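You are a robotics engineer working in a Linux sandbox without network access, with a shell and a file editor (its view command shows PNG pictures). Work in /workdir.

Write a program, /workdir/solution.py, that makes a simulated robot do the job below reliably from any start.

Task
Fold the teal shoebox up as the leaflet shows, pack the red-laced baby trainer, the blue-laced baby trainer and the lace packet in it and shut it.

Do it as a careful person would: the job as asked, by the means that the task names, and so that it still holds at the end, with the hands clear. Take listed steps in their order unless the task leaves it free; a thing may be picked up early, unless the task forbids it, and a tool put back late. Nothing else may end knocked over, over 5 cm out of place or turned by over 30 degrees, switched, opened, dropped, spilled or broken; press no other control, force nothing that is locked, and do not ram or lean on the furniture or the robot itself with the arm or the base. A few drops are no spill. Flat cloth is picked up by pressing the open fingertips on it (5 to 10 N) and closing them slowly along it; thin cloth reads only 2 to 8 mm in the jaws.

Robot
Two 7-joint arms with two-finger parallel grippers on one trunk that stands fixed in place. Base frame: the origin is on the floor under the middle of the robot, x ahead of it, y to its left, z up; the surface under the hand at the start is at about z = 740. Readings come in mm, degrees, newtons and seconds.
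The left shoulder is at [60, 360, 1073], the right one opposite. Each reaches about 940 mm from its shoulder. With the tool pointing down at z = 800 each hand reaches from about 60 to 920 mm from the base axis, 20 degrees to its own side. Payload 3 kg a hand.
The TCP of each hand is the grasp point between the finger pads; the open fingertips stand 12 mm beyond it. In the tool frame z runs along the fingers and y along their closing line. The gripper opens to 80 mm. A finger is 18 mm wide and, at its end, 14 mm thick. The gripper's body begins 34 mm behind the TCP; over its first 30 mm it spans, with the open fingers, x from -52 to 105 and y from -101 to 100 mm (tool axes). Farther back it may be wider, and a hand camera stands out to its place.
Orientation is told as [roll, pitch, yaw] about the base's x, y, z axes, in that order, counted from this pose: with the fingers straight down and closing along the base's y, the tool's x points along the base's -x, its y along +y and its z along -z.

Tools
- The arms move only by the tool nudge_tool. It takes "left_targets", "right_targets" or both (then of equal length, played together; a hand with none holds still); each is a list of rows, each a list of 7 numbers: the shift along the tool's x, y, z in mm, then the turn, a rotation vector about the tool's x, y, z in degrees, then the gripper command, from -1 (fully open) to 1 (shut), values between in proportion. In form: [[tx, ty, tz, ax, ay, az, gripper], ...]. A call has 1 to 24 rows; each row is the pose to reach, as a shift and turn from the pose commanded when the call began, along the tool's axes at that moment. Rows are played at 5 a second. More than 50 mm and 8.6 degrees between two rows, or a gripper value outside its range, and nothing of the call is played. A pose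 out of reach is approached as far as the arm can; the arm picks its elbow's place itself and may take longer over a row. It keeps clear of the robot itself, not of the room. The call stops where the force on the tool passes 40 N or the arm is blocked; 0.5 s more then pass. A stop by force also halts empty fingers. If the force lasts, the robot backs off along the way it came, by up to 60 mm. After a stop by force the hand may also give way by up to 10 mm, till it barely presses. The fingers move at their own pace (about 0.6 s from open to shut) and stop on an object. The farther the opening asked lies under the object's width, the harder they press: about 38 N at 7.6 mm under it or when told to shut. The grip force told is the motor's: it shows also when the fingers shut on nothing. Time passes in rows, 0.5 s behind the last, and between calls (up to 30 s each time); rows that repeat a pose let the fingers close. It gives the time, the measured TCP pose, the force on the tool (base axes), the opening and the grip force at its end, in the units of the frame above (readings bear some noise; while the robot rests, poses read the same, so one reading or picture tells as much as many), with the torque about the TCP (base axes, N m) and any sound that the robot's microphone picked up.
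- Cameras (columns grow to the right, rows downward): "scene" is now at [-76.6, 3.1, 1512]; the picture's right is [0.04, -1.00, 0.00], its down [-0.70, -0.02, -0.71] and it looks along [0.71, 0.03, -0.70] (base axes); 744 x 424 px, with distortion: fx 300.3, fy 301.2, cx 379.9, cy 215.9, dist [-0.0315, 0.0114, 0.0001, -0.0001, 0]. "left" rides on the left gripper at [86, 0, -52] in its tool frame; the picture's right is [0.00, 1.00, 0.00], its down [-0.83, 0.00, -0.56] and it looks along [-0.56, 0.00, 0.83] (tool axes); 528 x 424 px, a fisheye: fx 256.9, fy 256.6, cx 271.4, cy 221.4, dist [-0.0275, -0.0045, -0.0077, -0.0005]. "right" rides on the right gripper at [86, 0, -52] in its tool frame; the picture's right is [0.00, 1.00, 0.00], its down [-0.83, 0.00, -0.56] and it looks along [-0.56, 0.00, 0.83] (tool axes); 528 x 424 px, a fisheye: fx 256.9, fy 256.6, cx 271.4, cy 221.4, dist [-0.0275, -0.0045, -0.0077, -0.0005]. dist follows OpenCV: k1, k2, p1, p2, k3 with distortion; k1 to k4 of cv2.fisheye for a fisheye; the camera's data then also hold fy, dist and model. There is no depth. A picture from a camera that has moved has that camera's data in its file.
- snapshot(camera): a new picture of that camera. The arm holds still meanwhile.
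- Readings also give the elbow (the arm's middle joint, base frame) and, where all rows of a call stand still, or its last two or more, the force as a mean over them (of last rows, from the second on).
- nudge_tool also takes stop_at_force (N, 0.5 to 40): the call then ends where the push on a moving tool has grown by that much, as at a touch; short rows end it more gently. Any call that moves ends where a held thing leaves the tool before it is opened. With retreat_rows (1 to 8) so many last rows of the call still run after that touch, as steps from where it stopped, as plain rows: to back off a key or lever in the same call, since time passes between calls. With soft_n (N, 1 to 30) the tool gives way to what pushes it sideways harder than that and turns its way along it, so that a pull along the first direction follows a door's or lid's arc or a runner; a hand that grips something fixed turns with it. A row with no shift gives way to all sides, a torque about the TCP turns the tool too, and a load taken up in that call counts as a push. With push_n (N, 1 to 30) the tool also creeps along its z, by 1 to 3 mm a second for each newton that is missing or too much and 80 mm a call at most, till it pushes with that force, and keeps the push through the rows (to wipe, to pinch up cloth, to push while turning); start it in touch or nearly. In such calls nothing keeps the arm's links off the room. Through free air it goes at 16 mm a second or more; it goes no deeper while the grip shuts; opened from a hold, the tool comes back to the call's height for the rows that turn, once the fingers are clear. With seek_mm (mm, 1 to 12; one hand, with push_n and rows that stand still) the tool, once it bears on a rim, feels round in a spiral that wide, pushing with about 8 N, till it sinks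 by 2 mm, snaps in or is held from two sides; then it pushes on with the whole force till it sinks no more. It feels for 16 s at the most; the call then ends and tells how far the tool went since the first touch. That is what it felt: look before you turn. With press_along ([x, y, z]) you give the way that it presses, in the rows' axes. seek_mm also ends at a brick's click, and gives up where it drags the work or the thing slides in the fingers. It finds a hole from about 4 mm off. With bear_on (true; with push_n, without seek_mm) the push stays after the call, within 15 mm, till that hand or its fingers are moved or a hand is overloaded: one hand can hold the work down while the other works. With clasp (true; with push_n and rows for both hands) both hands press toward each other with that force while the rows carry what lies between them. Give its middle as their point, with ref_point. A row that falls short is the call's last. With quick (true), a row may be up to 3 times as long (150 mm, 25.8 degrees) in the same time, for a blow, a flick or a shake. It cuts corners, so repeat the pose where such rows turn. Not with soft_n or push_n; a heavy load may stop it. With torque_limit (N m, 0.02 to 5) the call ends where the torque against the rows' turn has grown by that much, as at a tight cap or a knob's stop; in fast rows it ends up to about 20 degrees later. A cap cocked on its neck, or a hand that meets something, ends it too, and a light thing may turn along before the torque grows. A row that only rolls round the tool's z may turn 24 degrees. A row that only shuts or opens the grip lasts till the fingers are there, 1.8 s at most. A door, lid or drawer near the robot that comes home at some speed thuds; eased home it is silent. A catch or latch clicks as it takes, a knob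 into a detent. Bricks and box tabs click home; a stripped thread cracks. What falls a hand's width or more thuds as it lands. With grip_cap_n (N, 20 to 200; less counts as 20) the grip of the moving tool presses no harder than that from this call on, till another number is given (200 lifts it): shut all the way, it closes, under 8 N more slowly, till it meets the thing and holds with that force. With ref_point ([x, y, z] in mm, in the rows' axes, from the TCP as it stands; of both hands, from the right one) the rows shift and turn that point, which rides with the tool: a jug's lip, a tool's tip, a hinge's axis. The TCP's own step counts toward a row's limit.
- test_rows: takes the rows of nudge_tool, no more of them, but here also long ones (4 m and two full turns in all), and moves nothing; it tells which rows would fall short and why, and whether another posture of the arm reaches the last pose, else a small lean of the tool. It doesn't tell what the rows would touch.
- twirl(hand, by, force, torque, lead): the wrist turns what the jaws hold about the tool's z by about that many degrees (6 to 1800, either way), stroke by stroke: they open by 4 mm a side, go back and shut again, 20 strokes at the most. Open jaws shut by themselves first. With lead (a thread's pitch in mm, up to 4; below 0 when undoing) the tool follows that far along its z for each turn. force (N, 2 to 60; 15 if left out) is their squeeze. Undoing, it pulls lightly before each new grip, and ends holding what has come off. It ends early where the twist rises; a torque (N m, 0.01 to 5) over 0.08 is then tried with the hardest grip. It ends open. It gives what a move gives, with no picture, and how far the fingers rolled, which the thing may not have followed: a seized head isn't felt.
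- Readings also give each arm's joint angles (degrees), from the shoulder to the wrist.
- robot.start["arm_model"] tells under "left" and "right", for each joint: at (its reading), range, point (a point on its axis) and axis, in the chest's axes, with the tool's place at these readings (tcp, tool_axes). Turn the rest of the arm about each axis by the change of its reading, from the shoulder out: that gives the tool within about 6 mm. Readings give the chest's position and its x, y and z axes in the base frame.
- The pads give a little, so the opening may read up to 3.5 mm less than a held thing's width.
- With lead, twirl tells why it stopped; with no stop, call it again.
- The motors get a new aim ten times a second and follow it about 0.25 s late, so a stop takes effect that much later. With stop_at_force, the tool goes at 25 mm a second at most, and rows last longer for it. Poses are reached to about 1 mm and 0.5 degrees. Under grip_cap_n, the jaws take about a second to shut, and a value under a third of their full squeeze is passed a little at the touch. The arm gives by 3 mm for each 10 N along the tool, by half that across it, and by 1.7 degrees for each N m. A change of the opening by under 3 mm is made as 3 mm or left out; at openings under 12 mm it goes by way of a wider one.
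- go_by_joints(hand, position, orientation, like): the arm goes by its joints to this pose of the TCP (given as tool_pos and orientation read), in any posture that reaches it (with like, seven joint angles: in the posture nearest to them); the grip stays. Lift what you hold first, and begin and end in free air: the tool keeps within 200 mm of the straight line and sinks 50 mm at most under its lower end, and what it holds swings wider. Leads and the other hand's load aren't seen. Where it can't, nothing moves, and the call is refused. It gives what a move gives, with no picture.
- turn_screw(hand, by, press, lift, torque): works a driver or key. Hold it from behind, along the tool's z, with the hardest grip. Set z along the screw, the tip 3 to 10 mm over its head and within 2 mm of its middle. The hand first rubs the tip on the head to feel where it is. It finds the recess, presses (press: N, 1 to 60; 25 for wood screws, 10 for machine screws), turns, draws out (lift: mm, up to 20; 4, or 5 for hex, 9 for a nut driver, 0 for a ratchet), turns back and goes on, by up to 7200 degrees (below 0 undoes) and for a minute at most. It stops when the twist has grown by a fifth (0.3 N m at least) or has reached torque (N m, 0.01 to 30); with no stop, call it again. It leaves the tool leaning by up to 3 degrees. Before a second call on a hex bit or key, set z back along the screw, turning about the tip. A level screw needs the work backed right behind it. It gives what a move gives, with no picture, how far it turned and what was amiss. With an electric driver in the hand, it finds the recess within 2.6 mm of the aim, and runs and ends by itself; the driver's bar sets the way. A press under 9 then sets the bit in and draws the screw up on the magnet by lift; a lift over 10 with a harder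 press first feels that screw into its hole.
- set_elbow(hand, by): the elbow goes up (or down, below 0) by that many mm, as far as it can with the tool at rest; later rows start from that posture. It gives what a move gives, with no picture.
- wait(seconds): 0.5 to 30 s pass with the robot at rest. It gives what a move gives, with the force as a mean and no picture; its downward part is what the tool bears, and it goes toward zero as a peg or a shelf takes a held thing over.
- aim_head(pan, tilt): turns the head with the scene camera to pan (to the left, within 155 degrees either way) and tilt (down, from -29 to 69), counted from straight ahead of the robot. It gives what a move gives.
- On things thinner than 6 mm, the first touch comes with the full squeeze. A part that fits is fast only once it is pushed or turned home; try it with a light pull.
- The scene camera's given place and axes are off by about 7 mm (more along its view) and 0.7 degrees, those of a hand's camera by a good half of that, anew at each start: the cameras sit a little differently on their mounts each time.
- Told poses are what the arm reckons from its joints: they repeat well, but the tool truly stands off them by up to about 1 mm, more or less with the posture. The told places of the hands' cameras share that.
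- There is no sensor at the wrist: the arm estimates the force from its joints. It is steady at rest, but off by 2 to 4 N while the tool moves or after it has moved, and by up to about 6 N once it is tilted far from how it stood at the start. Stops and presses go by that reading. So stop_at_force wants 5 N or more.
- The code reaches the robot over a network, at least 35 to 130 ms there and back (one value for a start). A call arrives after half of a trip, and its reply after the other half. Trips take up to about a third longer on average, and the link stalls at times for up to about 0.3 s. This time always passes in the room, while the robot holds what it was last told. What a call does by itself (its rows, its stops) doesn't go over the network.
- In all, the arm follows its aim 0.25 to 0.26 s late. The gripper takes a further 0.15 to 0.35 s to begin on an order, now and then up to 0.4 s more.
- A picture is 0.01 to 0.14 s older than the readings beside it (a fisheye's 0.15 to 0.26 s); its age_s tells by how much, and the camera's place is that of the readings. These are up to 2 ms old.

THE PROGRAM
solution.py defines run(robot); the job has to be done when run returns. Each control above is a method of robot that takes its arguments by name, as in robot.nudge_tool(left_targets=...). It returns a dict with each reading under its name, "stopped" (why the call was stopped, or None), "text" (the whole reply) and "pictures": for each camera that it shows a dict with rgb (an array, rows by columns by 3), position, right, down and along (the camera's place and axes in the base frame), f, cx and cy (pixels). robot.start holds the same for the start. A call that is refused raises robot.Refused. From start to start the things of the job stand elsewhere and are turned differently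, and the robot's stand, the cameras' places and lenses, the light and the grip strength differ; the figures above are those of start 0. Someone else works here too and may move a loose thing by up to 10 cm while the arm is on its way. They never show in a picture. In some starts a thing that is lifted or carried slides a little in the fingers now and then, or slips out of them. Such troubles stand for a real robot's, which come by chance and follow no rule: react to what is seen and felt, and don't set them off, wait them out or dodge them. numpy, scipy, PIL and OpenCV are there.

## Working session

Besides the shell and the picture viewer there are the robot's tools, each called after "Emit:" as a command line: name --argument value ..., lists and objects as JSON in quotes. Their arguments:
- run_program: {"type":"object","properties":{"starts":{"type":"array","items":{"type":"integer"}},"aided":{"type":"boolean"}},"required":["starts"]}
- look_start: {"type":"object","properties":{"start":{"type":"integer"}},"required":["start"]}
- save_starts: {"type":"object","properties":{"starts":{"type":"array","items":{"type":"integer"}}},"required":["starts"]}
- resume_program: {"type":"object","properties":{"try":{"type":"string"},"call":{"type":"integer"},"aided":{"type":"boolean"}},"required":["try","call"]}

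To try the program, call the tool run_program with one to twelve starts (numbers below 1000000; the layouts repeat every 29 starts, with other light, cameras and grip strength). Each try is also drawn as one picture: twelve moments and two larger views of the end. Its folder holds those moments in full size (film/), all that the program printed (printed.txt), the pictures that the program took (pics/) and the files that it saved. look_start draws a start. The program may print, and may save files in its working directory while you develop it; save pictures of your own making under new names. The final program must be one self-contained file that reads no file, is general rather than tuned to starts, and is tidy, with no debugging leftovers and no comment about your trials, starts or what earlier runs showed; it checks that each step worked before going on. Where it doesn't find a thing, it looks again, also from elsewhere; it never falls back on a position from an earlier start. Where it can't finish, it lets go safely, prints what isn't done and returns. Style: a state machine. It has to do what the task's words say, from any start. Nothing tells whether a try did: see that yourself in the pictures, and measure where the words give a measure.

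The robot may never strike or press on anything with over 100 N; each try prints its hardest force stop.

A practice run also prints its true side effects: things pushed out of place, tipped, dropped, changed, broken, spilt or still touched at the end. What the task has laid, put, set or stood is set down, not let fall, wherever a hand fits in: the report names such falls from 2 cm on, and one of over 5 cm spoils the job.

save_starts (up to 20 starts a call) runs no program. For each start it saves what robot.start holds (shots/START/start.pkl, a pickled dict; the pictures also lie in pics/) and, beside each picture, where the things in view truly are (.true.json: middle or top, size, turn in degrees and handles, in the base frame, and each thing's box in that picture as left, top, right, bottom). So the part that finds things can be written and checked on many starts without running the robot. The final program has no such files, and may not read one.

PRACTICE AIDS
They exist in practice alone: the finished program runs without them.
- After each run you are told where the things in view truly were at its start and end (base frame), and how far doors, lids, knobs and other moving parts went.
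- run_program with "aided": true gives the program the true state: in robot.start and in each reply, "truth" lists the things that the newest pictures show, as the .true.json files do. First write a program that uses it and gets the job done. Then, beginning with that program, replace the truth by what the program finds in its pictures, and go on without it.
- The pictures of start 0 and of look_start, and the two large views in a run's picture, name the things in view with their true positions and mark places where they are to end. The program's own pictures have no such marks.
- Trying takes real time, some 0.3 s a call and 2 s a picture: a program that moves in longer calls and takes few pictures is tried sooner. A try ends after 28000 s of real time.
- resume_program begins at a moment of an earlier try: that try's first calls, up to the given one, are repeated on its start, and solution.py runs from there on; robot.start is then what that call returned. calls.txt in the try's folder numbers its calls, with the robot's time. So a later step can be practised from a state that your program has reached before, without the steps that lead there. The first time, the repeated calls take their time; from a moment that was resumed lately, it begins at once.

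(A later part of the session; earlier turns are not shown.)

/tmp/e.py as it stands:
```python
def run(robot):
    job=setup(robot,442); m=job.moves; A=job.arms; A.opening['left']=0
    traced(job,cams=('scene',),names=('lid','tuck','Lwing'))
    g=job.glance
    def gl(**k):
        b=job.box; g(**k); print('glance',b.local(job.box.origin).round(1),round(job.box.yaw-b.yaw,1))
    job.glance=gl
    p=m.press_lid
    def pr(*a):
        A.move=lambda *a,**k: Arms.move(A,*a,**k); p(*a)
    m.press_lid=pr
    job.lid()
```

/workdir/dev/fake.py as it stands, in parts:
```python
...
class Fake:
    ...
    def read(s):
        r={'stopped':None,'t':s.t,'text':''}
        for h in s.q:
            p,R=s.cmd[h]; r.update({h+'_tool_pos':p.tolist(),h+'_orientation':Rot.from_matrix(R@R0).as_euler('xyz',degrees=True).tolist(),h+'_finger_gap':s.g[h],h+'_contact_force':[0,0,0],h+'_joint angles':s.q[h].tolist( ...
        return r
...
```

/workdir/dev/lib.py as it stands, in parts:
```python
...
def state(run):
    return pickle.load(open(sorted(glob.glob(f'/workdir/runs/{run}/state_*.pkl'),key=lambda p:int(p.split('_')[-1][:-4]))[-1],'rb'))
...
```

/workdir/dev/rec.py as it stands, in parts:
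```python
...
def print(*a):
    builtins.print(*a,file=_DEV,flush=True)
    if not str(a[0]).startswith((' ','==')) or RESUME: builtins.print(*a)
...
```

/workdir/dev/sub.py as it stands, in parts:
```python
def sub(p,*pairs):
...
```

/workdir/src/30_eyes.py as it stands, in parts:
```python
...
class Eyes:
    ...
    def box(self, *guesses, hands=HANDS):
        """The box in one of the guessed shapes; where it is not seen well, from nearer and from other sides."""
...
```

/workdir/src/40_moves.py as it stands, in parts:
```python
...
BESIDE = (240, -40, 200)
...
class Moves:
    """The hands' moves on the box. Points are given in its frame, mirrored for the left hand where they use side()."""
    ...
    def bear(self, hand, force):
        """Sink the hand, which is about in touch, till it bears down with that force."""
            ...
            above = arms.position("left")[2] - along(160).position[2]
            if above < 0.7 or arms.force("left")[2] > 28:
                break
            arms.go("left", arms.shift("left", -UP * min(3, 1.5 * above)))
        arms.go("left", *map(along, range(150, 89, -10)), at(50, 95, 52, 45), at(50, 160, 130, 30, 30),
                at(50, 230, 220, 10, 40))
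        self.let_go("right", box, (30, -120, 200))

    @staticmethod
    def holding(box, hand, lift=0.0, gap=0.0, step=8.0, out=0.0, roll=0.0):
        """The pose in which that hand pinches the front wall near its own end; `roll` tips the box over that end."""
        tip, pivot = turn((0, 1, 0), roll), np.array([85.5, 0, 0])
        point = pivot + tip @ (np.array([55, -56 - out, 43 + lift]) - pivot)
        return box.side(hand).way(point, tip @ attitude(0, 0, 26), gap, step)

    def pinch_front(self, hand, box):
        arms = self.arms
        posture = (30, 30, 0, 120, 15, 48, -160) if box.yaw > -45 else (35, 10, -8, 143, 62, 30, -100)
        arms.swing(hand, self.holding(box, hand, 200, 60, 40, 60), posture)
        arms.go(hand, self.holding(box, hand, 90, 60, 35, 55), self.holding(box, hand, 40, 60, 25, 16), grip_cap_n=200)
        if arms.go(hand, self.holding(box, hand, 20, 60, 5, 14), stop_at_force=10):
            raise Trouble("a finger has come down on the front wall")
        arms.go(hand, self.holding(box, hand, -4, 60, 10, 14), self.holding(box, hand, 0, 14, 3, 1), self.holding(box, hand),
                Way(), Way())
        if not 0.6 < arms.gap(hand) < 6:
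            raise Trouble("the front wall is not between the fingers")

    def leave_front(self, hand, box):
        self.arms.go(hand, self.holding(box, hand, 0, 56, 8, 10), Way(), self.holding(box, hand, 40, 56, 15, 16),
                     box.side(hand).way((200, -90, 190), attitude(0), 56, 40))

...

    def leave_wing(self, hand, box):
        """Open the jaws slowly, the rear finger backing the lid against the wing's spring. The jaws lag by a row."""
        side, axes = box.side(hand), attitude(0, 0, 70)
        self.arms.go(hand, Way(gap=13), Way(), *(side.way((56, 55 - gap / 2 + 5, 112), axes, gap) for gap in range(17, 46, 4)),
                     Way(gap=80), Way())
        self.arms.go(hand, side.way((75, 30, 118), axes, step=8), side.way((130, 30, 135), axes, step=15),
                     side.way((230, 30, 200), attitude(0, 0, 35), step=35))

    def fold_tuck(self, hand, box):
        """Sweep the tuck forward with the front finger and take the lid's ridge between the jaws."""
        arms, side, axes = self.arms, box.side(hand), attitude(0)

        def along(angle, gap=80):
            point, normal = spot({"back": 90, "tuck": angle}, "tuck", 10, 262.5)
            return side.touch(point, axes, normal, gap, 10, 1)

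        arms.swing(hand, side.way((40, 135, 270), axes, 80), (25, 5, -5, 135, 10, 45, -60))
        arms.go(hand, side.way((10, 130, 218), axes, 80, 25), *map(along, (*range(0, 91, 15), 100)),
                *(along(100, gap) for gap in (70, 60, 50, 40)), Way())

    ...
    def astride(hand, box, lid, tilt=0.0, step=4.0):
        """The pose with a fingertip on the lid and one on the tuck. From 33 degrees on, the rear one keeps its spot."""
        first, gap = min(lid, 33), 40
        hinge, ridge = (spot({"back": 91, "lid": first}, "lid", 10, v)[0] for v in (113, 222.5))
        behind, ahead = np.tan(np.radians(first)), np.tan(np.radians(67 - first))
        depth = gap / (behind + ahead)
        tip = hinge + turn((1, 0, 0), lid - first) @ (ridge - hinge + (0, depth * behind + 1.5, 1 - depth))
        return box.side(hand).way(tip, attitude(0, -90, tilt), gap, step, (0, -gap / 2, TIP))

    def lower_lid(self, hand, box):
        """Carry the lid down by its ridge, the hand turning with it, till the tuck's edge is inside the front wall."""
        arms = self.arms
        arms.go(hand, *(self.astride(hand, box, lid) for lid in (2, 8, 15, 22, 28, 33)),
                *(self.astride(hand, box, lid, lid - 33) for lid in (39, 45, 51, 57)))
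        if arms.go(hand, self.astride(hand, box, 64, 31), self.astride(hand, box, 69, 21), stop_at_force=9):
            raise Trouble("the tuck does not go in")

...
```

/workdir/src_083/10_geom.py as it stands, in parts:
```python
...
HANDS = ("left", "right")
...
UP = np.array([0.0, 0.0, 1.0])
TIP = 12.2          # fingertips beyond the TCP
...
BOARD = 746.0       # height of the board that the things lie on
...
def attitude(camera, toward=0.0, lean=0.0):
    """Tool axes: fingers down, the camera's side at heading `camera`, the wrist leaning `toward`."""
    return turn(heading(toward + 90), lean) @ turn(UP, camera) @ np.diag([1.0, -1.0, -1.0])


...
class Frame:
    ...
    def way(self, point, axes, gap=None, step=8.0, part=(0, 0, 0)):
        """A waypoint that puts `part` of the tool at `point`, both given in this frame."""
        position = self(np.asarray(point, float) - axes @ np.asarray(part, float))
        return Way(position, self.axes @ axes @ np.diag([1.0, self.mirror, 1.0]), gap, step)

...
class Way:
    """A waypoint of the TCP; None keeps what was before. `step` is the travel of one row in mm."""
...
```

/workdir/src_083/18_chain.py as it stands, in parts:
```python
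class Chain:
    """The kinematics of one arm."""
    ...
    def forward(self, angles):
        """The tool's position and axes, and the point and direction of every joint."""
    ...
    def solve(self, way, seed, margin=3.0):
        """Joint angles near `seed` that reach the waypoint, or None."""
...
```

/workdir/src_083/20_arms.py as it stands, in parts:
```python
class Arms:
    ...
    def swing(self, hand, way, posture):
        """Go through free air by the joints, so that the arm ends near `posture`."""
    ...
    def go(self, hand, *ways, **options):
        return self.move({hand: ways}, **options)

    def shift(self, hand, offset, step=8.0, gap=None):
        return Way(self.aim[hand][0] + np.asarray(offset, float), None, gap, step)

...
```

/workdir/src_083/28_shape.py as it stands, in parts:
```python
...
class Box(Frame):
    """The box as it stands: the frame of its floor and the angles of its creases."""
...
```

Emit:
resume_program --try "084_start48" --call 442 --aided true

```text
start 48: the program crashed; ended at 789 s after 15 calls; force stops 0; side effects: baby box lid is still touched; baby box flap is still touched; picture: runs/087_start48/film.png
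truly, at the start (base frame, mm): teal shoebox middle [586.0, 13.0, 747.0], turned -90.0 degrees; red-laced baby trainer middle [766.0, 211.0, 766.0], turned -68.0 degrees; teal shoebox inside top [590.0, 13.0, 748.0], turned -90.0 degrees; blue-laced baby trainer middle [791.0, -260.0, 766.0], turned 22.0 degrees; lace packet middle [659.0, -284.0, 755.0], turned -16.0 degrees; teal shoebox right inner wall middle [585.0, -163.0, 747.0], turned to -0.0 degrees (shut 90.0, open 0.0); teal shoebox right wall top middle [585.0, -133.0, 747.0], turned to -0.0 degrees (shut 90.0, open 0.0); teal shoebox left inner wall middle [587.0, 188.0, 747.0], turned to -0.0 degrees (shut 90.0, open 0.0); teal shoebox right front ear middle [503.0, -95.0, 747.0], turned to -0.0 degrees (shut 90.0, open 0.0); teal shoebox left wall top middle [587.0, 158.0, 747.0], turned to -0.0 degrees (shut 90.0, open 0.0); teal shoebox right outer wall middle [586.0, -102.0, 747.0], turned to 0.0 degrees (shut 90.0, open 0.0); teal shoebox left outer wall middle [587.0, 127.0, 747.0], turned to 0.0 degrees (shut 90.0, open 0.0); teal shoebox left front ear middle [504.0, 121.0, 747.0], turned to -0.0 degrees (shut 90.0, open 0.0); teal shoebox left back ear middle [670.0, 120.0, 747.0], turned to 0.0 degrees (shut 90.0, open 0.0); teal shoebox right back ear middle [669.0, -96.0, 747.0], turned to 0.0 degrees (shut 90.0, open 0.0); teal shoebox left lid wing middle [757.0, 110.0, 747.0], turned to 0.0 degrees (shut 90.0, open 0.0)
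truly, at the end (base frame, mm): teal shoebox middle [573.0, -13.0, 747.0], turned -85.0 degrees; blue-laced baby trainer middle [576.0, -63.0, 768.0], turned -77.0 degrees; lace packet middle [580.0, -16.0, 757.0], turned -87.0 degrees; teal shoebox tuck flap middle [520.0, -17.0, 828.0], turned to 94.8 degrees (shut 90.0, open 0.0); teal shoebox lid middle [579.0, -13.0, 828.0], turned to 62.6 degrees (shut 90.0, open 0.0); teal shoebox front wall middle [517.0, -17.0, 775.0], turned to 89.6 degrees (shut 90.0, open 0.0); teal shoebox right lid wing middle [574.0, -90.0, 810.0], turned to 92.4 degrees (shut 90.0, open 0.0); teal shoebox right wall top middle [580.0, -96.0, 804.0], turned to 87.9 degrees (shut 90.0, open 0.0); teal shoebox left lid wing middle [562.0, 59.0, 810.0], turned to 103.2 degrees (shut 90.0, open 0.0); teal shoebox right front ear middle [548.0, -99.0, 774.0], turned to 89.5 degrees (shut 90.0, open 0.0); teal shoebox right inner wall middle [580.0, -94.0, 776.0], turned to 91.6 degrees (shut 90.0, open 0.0); teal shoebox left wall top middle [567.0, 70.0, 804.0], turned to 88.0 degrees (shut 90.0, open 0.0); teal shoebox right outer wall middle [580.0, -99.0, 776.0], turned to 89.5 degrees (shut 90.0, open 0.0); teal shoebox back wall middle [628.0, -9.0, 776.0], turned to 91.3 degrees (shut 90.0, open 0.0); teal shoebox left outer wall middle [567.0, 73.0, 776.0], turned to 89.6 degrees (shut 90.0, open 0.0); packing kit board middle [662.0, 12.0, 743.0], turned -90.0 degrees
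truly, parts that move: teal shoebox right inner wall turns from 90 (shut) to 0 (open) degrees: -0 at the start, -0 to 91.6 on the way, 91.6 at the end; teal shoebox right wall top turns from 90 (shut) to 0 (open) degrees: -0 at the start, -0 to 87.9 on the way, 87.9 at the end; teal shoebox left inner wall turns from 90 (shut) to 0 (open) degrees: -0 at the start, -0 to 92.3 on the way, 92.3 at the end; teal shoebox right front ear turns from 90 (shut) to 0 (open) degrees: -0 at the start, -0 to 89.5 on the way, 89.5 at the end; teal shoebox left wall top turns from 90 (shut) to 0 (open) degrees: -0 at the start, -0 to 88 on the way, 88 at the end; teal shoebox right outer wall turns from 90 (shut) to 0 (open) degrees: 0 at the start, 0 to 89.5 on the way, 89.5 at the end; teal shoebox left outer wall turns from 90 (shut) to 0 (open) degrees: 0 at the start, 0 to 89.6 on the way, 89.6 at the end; teal shoebox left front ear turns from 90 (shut) to 0 (open) degrees: -0 at the start, -0 to -0 on the way, -0 at the end
>> 444 ([-2.0, -1.0], 0, 0) Lwing=172.0 tuck=3.1 |l[-59,53,111]F[1,-2,1]g5.2 |r[40,135,270]F[0,-1,2]g79.8 clicks 0
>> 445 ([-1.0, 0.0], 1, 0) Lwing=172.0 tuck=99.6 |l[-59,53,111]F[1,1,2]g5.2 |r[11,41,174]F[0,0,2]g40.3 clicks 0
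>> 446 ([-0.0, 5.0], 1, 0) Lwing=103.5 lid=4.4 tuck=95.5 |l[-56,38,112]F[4,1,2]g80.0 |r[11,41,175]F[0,0,1]g40.3 clicks 0
>> 447 ([-0.0, 6.0], 1, 0) Lwing=103.5 lid=4.7 tuck=95.2 |l[-230,30,201]F[0,-2,2]g80.0 |r[11,41,175]F[-1,1,1]g40.3 clicks 0
glance [-0.6  7.6  0. ] 2.2
>> 450 ([0.0, 8.0], 0, 0) Lwing=103.3 lid=59.0 tuck=102.9 |l[-228,31,201]F[1,0,0]g80.0 |r[11,-30,101]F[-1,0,2]g40.3 clicks 0
   TEXT 451 stopped in row 3 (right hand): the force on the tool changed by as much as was asked; the commanded pose now l
>> 451 ([1.0, 12.0], 0, 0) Lwing=103.2 lid=62.6 tuck=94.9 |l[-228,31,201]F[1,0,0]g80.0 |r[11,-31,98]F[1,2,1]g40.0 clicks 0
Traceback (most recent call last):
  File "solution.py", line 1674, in run
    job.lid()
    ~~~~~~~^^
  File "solution.py", line 1479, in lid
    moves.lower_lid("right", self.box)
    ~~~~~~~~~~~~~~~^^^^^^^^^^^^^^^^^^^
  File "solution.py", line 1126, in lower_lid
    raise Trouble("the tuck does not go in")
<run_path>.Trouble: the tuck does not go in
```

```bash
cd /workdir && python3 - <<'E'
import sys; sys.path.insert(0,'dev')
from sub import sub
sub('src/40_moves.py',(('    def leave_wing(self','    def fold_tuck'),'''    def leave_wing(self, hand, box):
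        side, axes = box.side(hand), attitude(0, 0, 70)
        self.arms.go(hand, Way(gap=80), side.way((58, 40, 112), axes, step=8), side.way((75, 30, 118), axes, step=8),
                     side.way((130, 30, 135), axes, step=15), side.way((230, 30, 200), attitude(0, 0, 35), step=35))

    def steady(self, hand, box):
        """Hold the box still by the top of a side wall, clear of the lid and its wing."""
        def tip(u, w, step):
            return box.side(hand).way((u, -22, w), attitude(0, 0, 80), 30, step, (9 * -1, 0, TIP))

        self.arms.go(hand, tip(140, 85, 30), tip(83, 64, 12), tip(83, 56, 3))
        self.bear(hand, 12)

    def leave_wall(self, hand, box):
        arms, side = self.arms, box.side(hand)
        arms.go(hand, arms.shift(hand, 6 * UP, 3), side.way((150, -22, 90), attitude(0, 0, 80), step=15),
                side.way(BESIDE, attitude(0, 0, 20), step=35))

'''),('9 * -1','-9'),
('(0, depth * behind + 1.5, 1 - depth))','(0, depth * behind + 1, 0.5 - depth))'))
sub('src/50_job.py',('''        moves.lower_lid("right", self.box)
''','''        moves.steady("left", self.box)
        moves.lower_lid("right", self.box)
        moves.leave_wall("left", self.box)
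'''))
E
python3 - <<'E'
exec(open('/workdir/dev/lib.py').read())
D=state('084_start48'); ch={h:Chain(D['first']['arm_model'][h],np.array([0,0,1073.])) for h in HANDS}
print(ch['left'].limits.round())
A=attitude(0,0,80); print('x axis',A[:,0].round(2))
for x,y,yaw in [(490,45,-82),(490,-45,-98),(580,45,-98),(580,-45,-82),(520,0,-90)]:
    s=Box((x,y),yaw).side('left'); q=np.array((-20, 35, 35, 120, 70, 70, -120.)); out=[]
    for w in (s.way((56,55,112),attitude(0,0,70)),s.way((130,30,135),attitude(0,0,70)),s.way((230,30,200),attitude(0,0,35)),s.way((140,-22,85),A,30,8,(-9,0,TIP)),s.way((83,-22,56),A,30,8,(-9,0,TIP))):
        q=None if q is None else ch['left'].solve(w,q)
    print(x,y,yaw,None if q is None else (q.round(),(ch['left'].forward(q)[2][3:,2]-BOARD).round()))
E
cat dev/trace.py /tmp/e.py > /tmp/x.py; ./mk.sh 084_start48/state_442.pkl 99 1 /tmp/x.py
```

```text
[[-164.  -99. -164.    6. -164.  -33. -209.]
 [ 164.   99.  164.  174.  164.  179.  119.]]
x axis [ 0.17  0.   -0.98]
490 45 -82 (array([ -28.,   39.,   31.,  141.,   93.,   61., -177.]), array([528., 172., 172.,  67.]))
490 -45 -98 (array([ -18.,   46.,   34.,  126.,   80.,   58., -164.]), array([495., 169., 169.,  67.]))
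580 45 -98 (array([ -24.,   50.,   28.,  113.,   66.,   66., -153.]), array([473., 163., 163.,  67.]))
580 -45 -82 (array([ -19.,   49.,   36.,  122.,   97.,   52., -169.]), array([485., 170., 170.,  67.]))
520 0 -90 (array([ -23.,   44.,   32.,  129.,   85.,   59., -167.]), array([505., 170., 170.,  67.]))
```

```bash
cd /workdir && python3 - <<'E'
import sys; sys.path.insert(0,'dev')
from sub import sub
sub('src/40_moves.py',(('    def steady(self','    def fold_tuck'),'''    @staticmethod
    def on_wall(hand, box, u, w, step):
        """The pose of a nearly level hand, its camera up, with the fingertips' lower edge at (u, w)."""
        return box.side(hand).way((u, -22, w), attitude(180, 0, 80), 30, step, (-9, 0, TIP))

    def steady(self, hand, box):
        """Hold the box still by the top of a side wall, clear of the lid and its wing."""
        self.arms.swing(hand, self.on_wall(hand, box, 200, 170, 30), (-23, 40, 32, 129, 85, 59, 13))
        self.arms.go(hand, *(self.on_wall(hand, box, *at) for at in ((120, 85, 25), (83, 64, 12), (83, 56, 3))))
        self.bear(hand, 12)

    def leave_wall(self, hand, box):
        self.arms.go(hand, *(self.on_wall(hand, box, *at) for at in ((83, 62, 3), (120, 85, 12), (200, 200, 30))))

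'''))
E
python3 - <<'E'
exec(open('/workdir/dev/lib.py').read())
D=state('084_start48'); ch={h:Chain(D['first']['arm_model'][h],np.array([0,0,1073.])) for h in HANDS}
print('x axis',attitude(180,0,80)[:,0].round(2))
for x,y,yaw in [(490,45,-82),(490,-45,-98),(580,45,-98),(580,-45,-82)]:
    b=Box((x,y),yaw); q=np.array((-23, 40, 32, 129, 85, 59, 13.))
    for at in ((200,170,1),(120,85,1),(83,56,1)):
        q=None if q is None else ch['left'].solve(Moves.on_wall('left',b,*at),q)
    print(x,y,yaw,None if q is None else q.round())
E
cat dev/trace.py /tmp/e.py > /tmp/x.py; ./mk.sh 084_start48/state_442.pkl 99 1 /tmp/x.py
```

```text
x axis [-0.17  0.    0.98]
490 45 -82 [-30.  37.  35. 142.  94.  60.   5.]
490 -45 -98 [-19.  44.  35. 128.  81.  58.  17.]
580 45 -98 [-23.  47.  28. 115.  67.  67.  27.]
580 -45 -82 [-19.  46.  36. 123.  98.  52.  12.]
```

Emit:
resume_program --try "084_start48" --call 442 --aided true

```text
start 48: the program ran to its end; ended at 818 s after 32 calls; force stops 0; side effects: none; picture: runs/088_start48/film.png
truly, at the start (base frame, mm): teal shoebox middle [586.0, 13.0, 747.0], turned -90.0 degrees; red-laced baby trainer middle [766.0, 211.0, 766.0], turned -68.0 degrees; teal shoebox inside top [590.0, 13.0, 748.0], turned -90.0 degrees; blue-laced baby trainer middle [791.0, -260.0, 766.0], turned 22.0 degrees; lace packet middle [659.0, -284.0, 755.0], turned -16.0 degrees; teal shoebox right inner wall middle [585.0, -163.0, 747.0], turned to -0.0 degrees (shut 90.0, open 0.0); teal shoebox right wall top middle [585.0, -133.0, 747.0], turned to -0.0 degrees (shut 90.0, open 0.0); teal shoebox left inner wall middle [587.0, 188.0, 747.0], turned to -0.0 degrees (shut 90.0, open 0.0); teal shoebox right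 front ear middle [503.0, -95.0, 747.0], turned to -0.0 degrees (shut 90.0, open 0.0); teal shoebox left wall top middle [587.0, 158.0, 747.0], turned to -0.0 degrees (shut 90.0, open 0.0); teal shoebox right outer wall middle [586.0, -102.0, 747.0], turned to 0.0 degrees (shut 90.0, open 0.0); teal shoebox left outer wall middle [587.0, 127.0, 747.0], turned to 0.0 degrees (shut 90.0, open 0.0); teal shoebox left front ear middle [504.0, 121.0, 747.0], turned to -0.0 degrees (shut 90.0, open 0.0); teal shoebox left back ear middle [670.0, 120.0, 747.0], turned to 0.0 degrees (shut 90.0, open 0.0); teal shoebox right back ear middle [669.0, -96.0, 747.0], turned to 0.0 degrees (shut 90.0, open 0.0); teal shoebox left lid wing middle [757.0, 110.0, 747.0], turned to 0.0 degrees (shut 90.0, open 0.0)
truly, at the end (base frame, mm): teal shoebox left wall top middle [556.0, 72.0, 804.0], turned to 88.6 degrees (shut 90.0, open 0.0); teal shoebox right wall top middle [565.0, -95.0, 804.0], turned to 87.8 degrees (shut 90.0, open 0.0); teal shoebox left lid wing middle [556.0, 63.0, 781.0], turned to 98.8 degrees (shut 90.0, open 0.0); teal shoebox right lid wing middle [564.0, -88.0, 781.0], turned to 92.5 degrees (shut 90.0, open 0.0); teal shoebox left outer wall middle [555.0, 74.0, 776.0], turned to 89.5 degrees (shut 90.0, open 0.0); teal shoebox left inner wall middle [556.0, 69.0, 776.0], turned to 90.8 degrees (shut 90.0, open 0.0); teal shoebox right outer wall middle [565.0, -97.0, 776.0], turned to 89.5 degrees (shut 90.0, open 0.0); teal shoebox right inner wall middle [565.0, -92.0, 776.0], turned to 91.5 degrees (shut 90.0, open 0.0); teal shoebox lid middle [561.0, -11.0, 802.0], turned to 91.5 degrees (shut 90.0, open 0.0); teal shoebox back wall middle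 [616.0, -8.0, 776.0], turned to 90.7 degrees (shut 90.0, open 0.0); teal shoebox front wall middle [504.0, -15.0, 775.0], turned to 89.8 degrees (shut 90.0, open 0.0); packing kit board middle [662.0, 12.0, 743.0], turned -90.0 degrees
truly, parts that move: teal shoebox right inner wall turns from 90 (shut) to 0 (open) degrees: -0 at the start, -0 to 91.6 on the way, 91.5 at the end; teal shoebox right wall top turns from 90 (shut) to 0 (open) degrees: -0 at the start, -0 to 87.9 on the way, 87.8 at the end; teal shoebox left inner wall turns from 90 (shut) to 0 (open) degrees: -0 at the start, -0 to 92.3 on the way, 90.8 at the end; teal shoebox right front ear turns from 90 (shut) to 0 (open) degrees: -0 at the start, -0 to -0 on the way, -0 at the end; teal shoebox left wall top turns from 90 (shut) to 0 (open) degrees: -0 at the start, -0 to 88.6 on the way, 88.6 at the end; teal shoebox right outer wall turns from 90 (shut) to 0 (open) degrees: 0 at the start, 0 to 89.5 on the way, 89.5 at the end; teal shoebox left outer wall turns from 90 (shut) to 0 (open) degrees: 0 at the start, 0 to 89.6 on the way, 89.5 at the end; teal shoebox left front ear turns from 90 (shut) to 0 (open) degrees: -0 at the start, -0 to -0 on the way, -0 at the end
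>> 444 ([-1.0, -1.0], 0, 0) Lwing=172.0 tuck=3.1 |l[-59,53,111]F[1,-1,1]g5.2 |r[40,136,270]F[0,-1,1]g79.8 clicks 0
>> 445 ([-1.0, 1.0], 1, 0) Lwing=172.0 tuck=100.2 |l[-59,53,111]F[1,1,2]g5.2 |r[11,42,174]F[1,0,1]g40.3 clicks 0
>> 446 ([-1.0, 5.0], 0, 0) Lwing=103.5 lid=3.8 tuck=97.2 |l[-230,29,201]F[2,-1,0]g80.0 |r[11,42,174]F[-1,0,1]g40.6 clicks 0
glance [-0.1  6.1  0. ] 1.2
>> 449 ([-1.0, -1.0], -1, 0) Lwing=103.5 lid=4.1 tuck=97.0 |l[-210,-22,181]F[2,0,0]g30.2 |r[12,36,174]F[-2,1,1]g40.6 clicks 0
>> 450 ([-1.0, -1.0], -1, 0) Lwing=103.5 lid=4.2 tuck=96.7 |l[-92,-23,70]F[1,1,10]g30.2 |r[11,35,174]F[-2,1,1]g40.6 clicks 0
>> 452 ([-1.0, 0.0], -1, 0) Lwing=103.4 lid=60.0 tuck=114.0 |l[-92,-22,70]F[2,0,10]g30.2 |r[10,-30,100]F[-2,0,2]g38.3 clicks 0
>> 453 ([-1.0, 0.0], -1, 0) Lwing=103.0 lid=69.9 tuck=106.4 |l[-93,-22,70]F[2,1,10]g30.2 |r[10,-36,87]F[0,2,0]g40.0 clicks 0
>> 454 ([-1.0, 1.0], -1, 0) Lwing=102.6 lid=69.9 tuck=103.9 |l[-211,-23,210]F[1,-1,1]g30.2 |r[10,-36,88]F[1,2,0]g40.3 clicks 0
  box 466 [561. -13.] -86.7 ('err', [1.3, -1.5], 0.3) m0.037 lid=89/92 back=92/91 Lwing=93/99 Rwing=92/92
```

```bash
cd /workdir; ls; cat mk.sh; wc -l src/*.py
```

```text
__pycache__
dev
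mk.sh
pics
runs
shots
solution.py
src
src_048
src_067
src_077
src_083
start0
#!/bin/bash
# ./mk.sh [final | RESUME_PKL|- STOP ATTEMPTS]
cd /workdir
if [ "$1" = final ]; then cat src/*.py > solution.py; else
R=None; [ -n "$1" ] && [ "$1" != - ] && R="'/workdir/runs/$1'"
(cat src/*.py; echo "RESUME=$R; STOP=${2:-99}; ATTEMPTS=${3:-5}"; cat dev/rec.py; [ -n "$4" ] && cat $4) > solution.py; fi
python3 -m py_compile solution.py
   82 src/10_geom.py
   56 src/15_box.py
   33 src/18_chain.py
  139 src/20_arms.py
   89 src/25_view.py
  139 src/28_shape.py
  101 src/29_goods.py
  160 src/30_eyes.py
  358 src/40_moves.py
  370 src/50_job.py
   26 src/60_run.py
 1553 total
```

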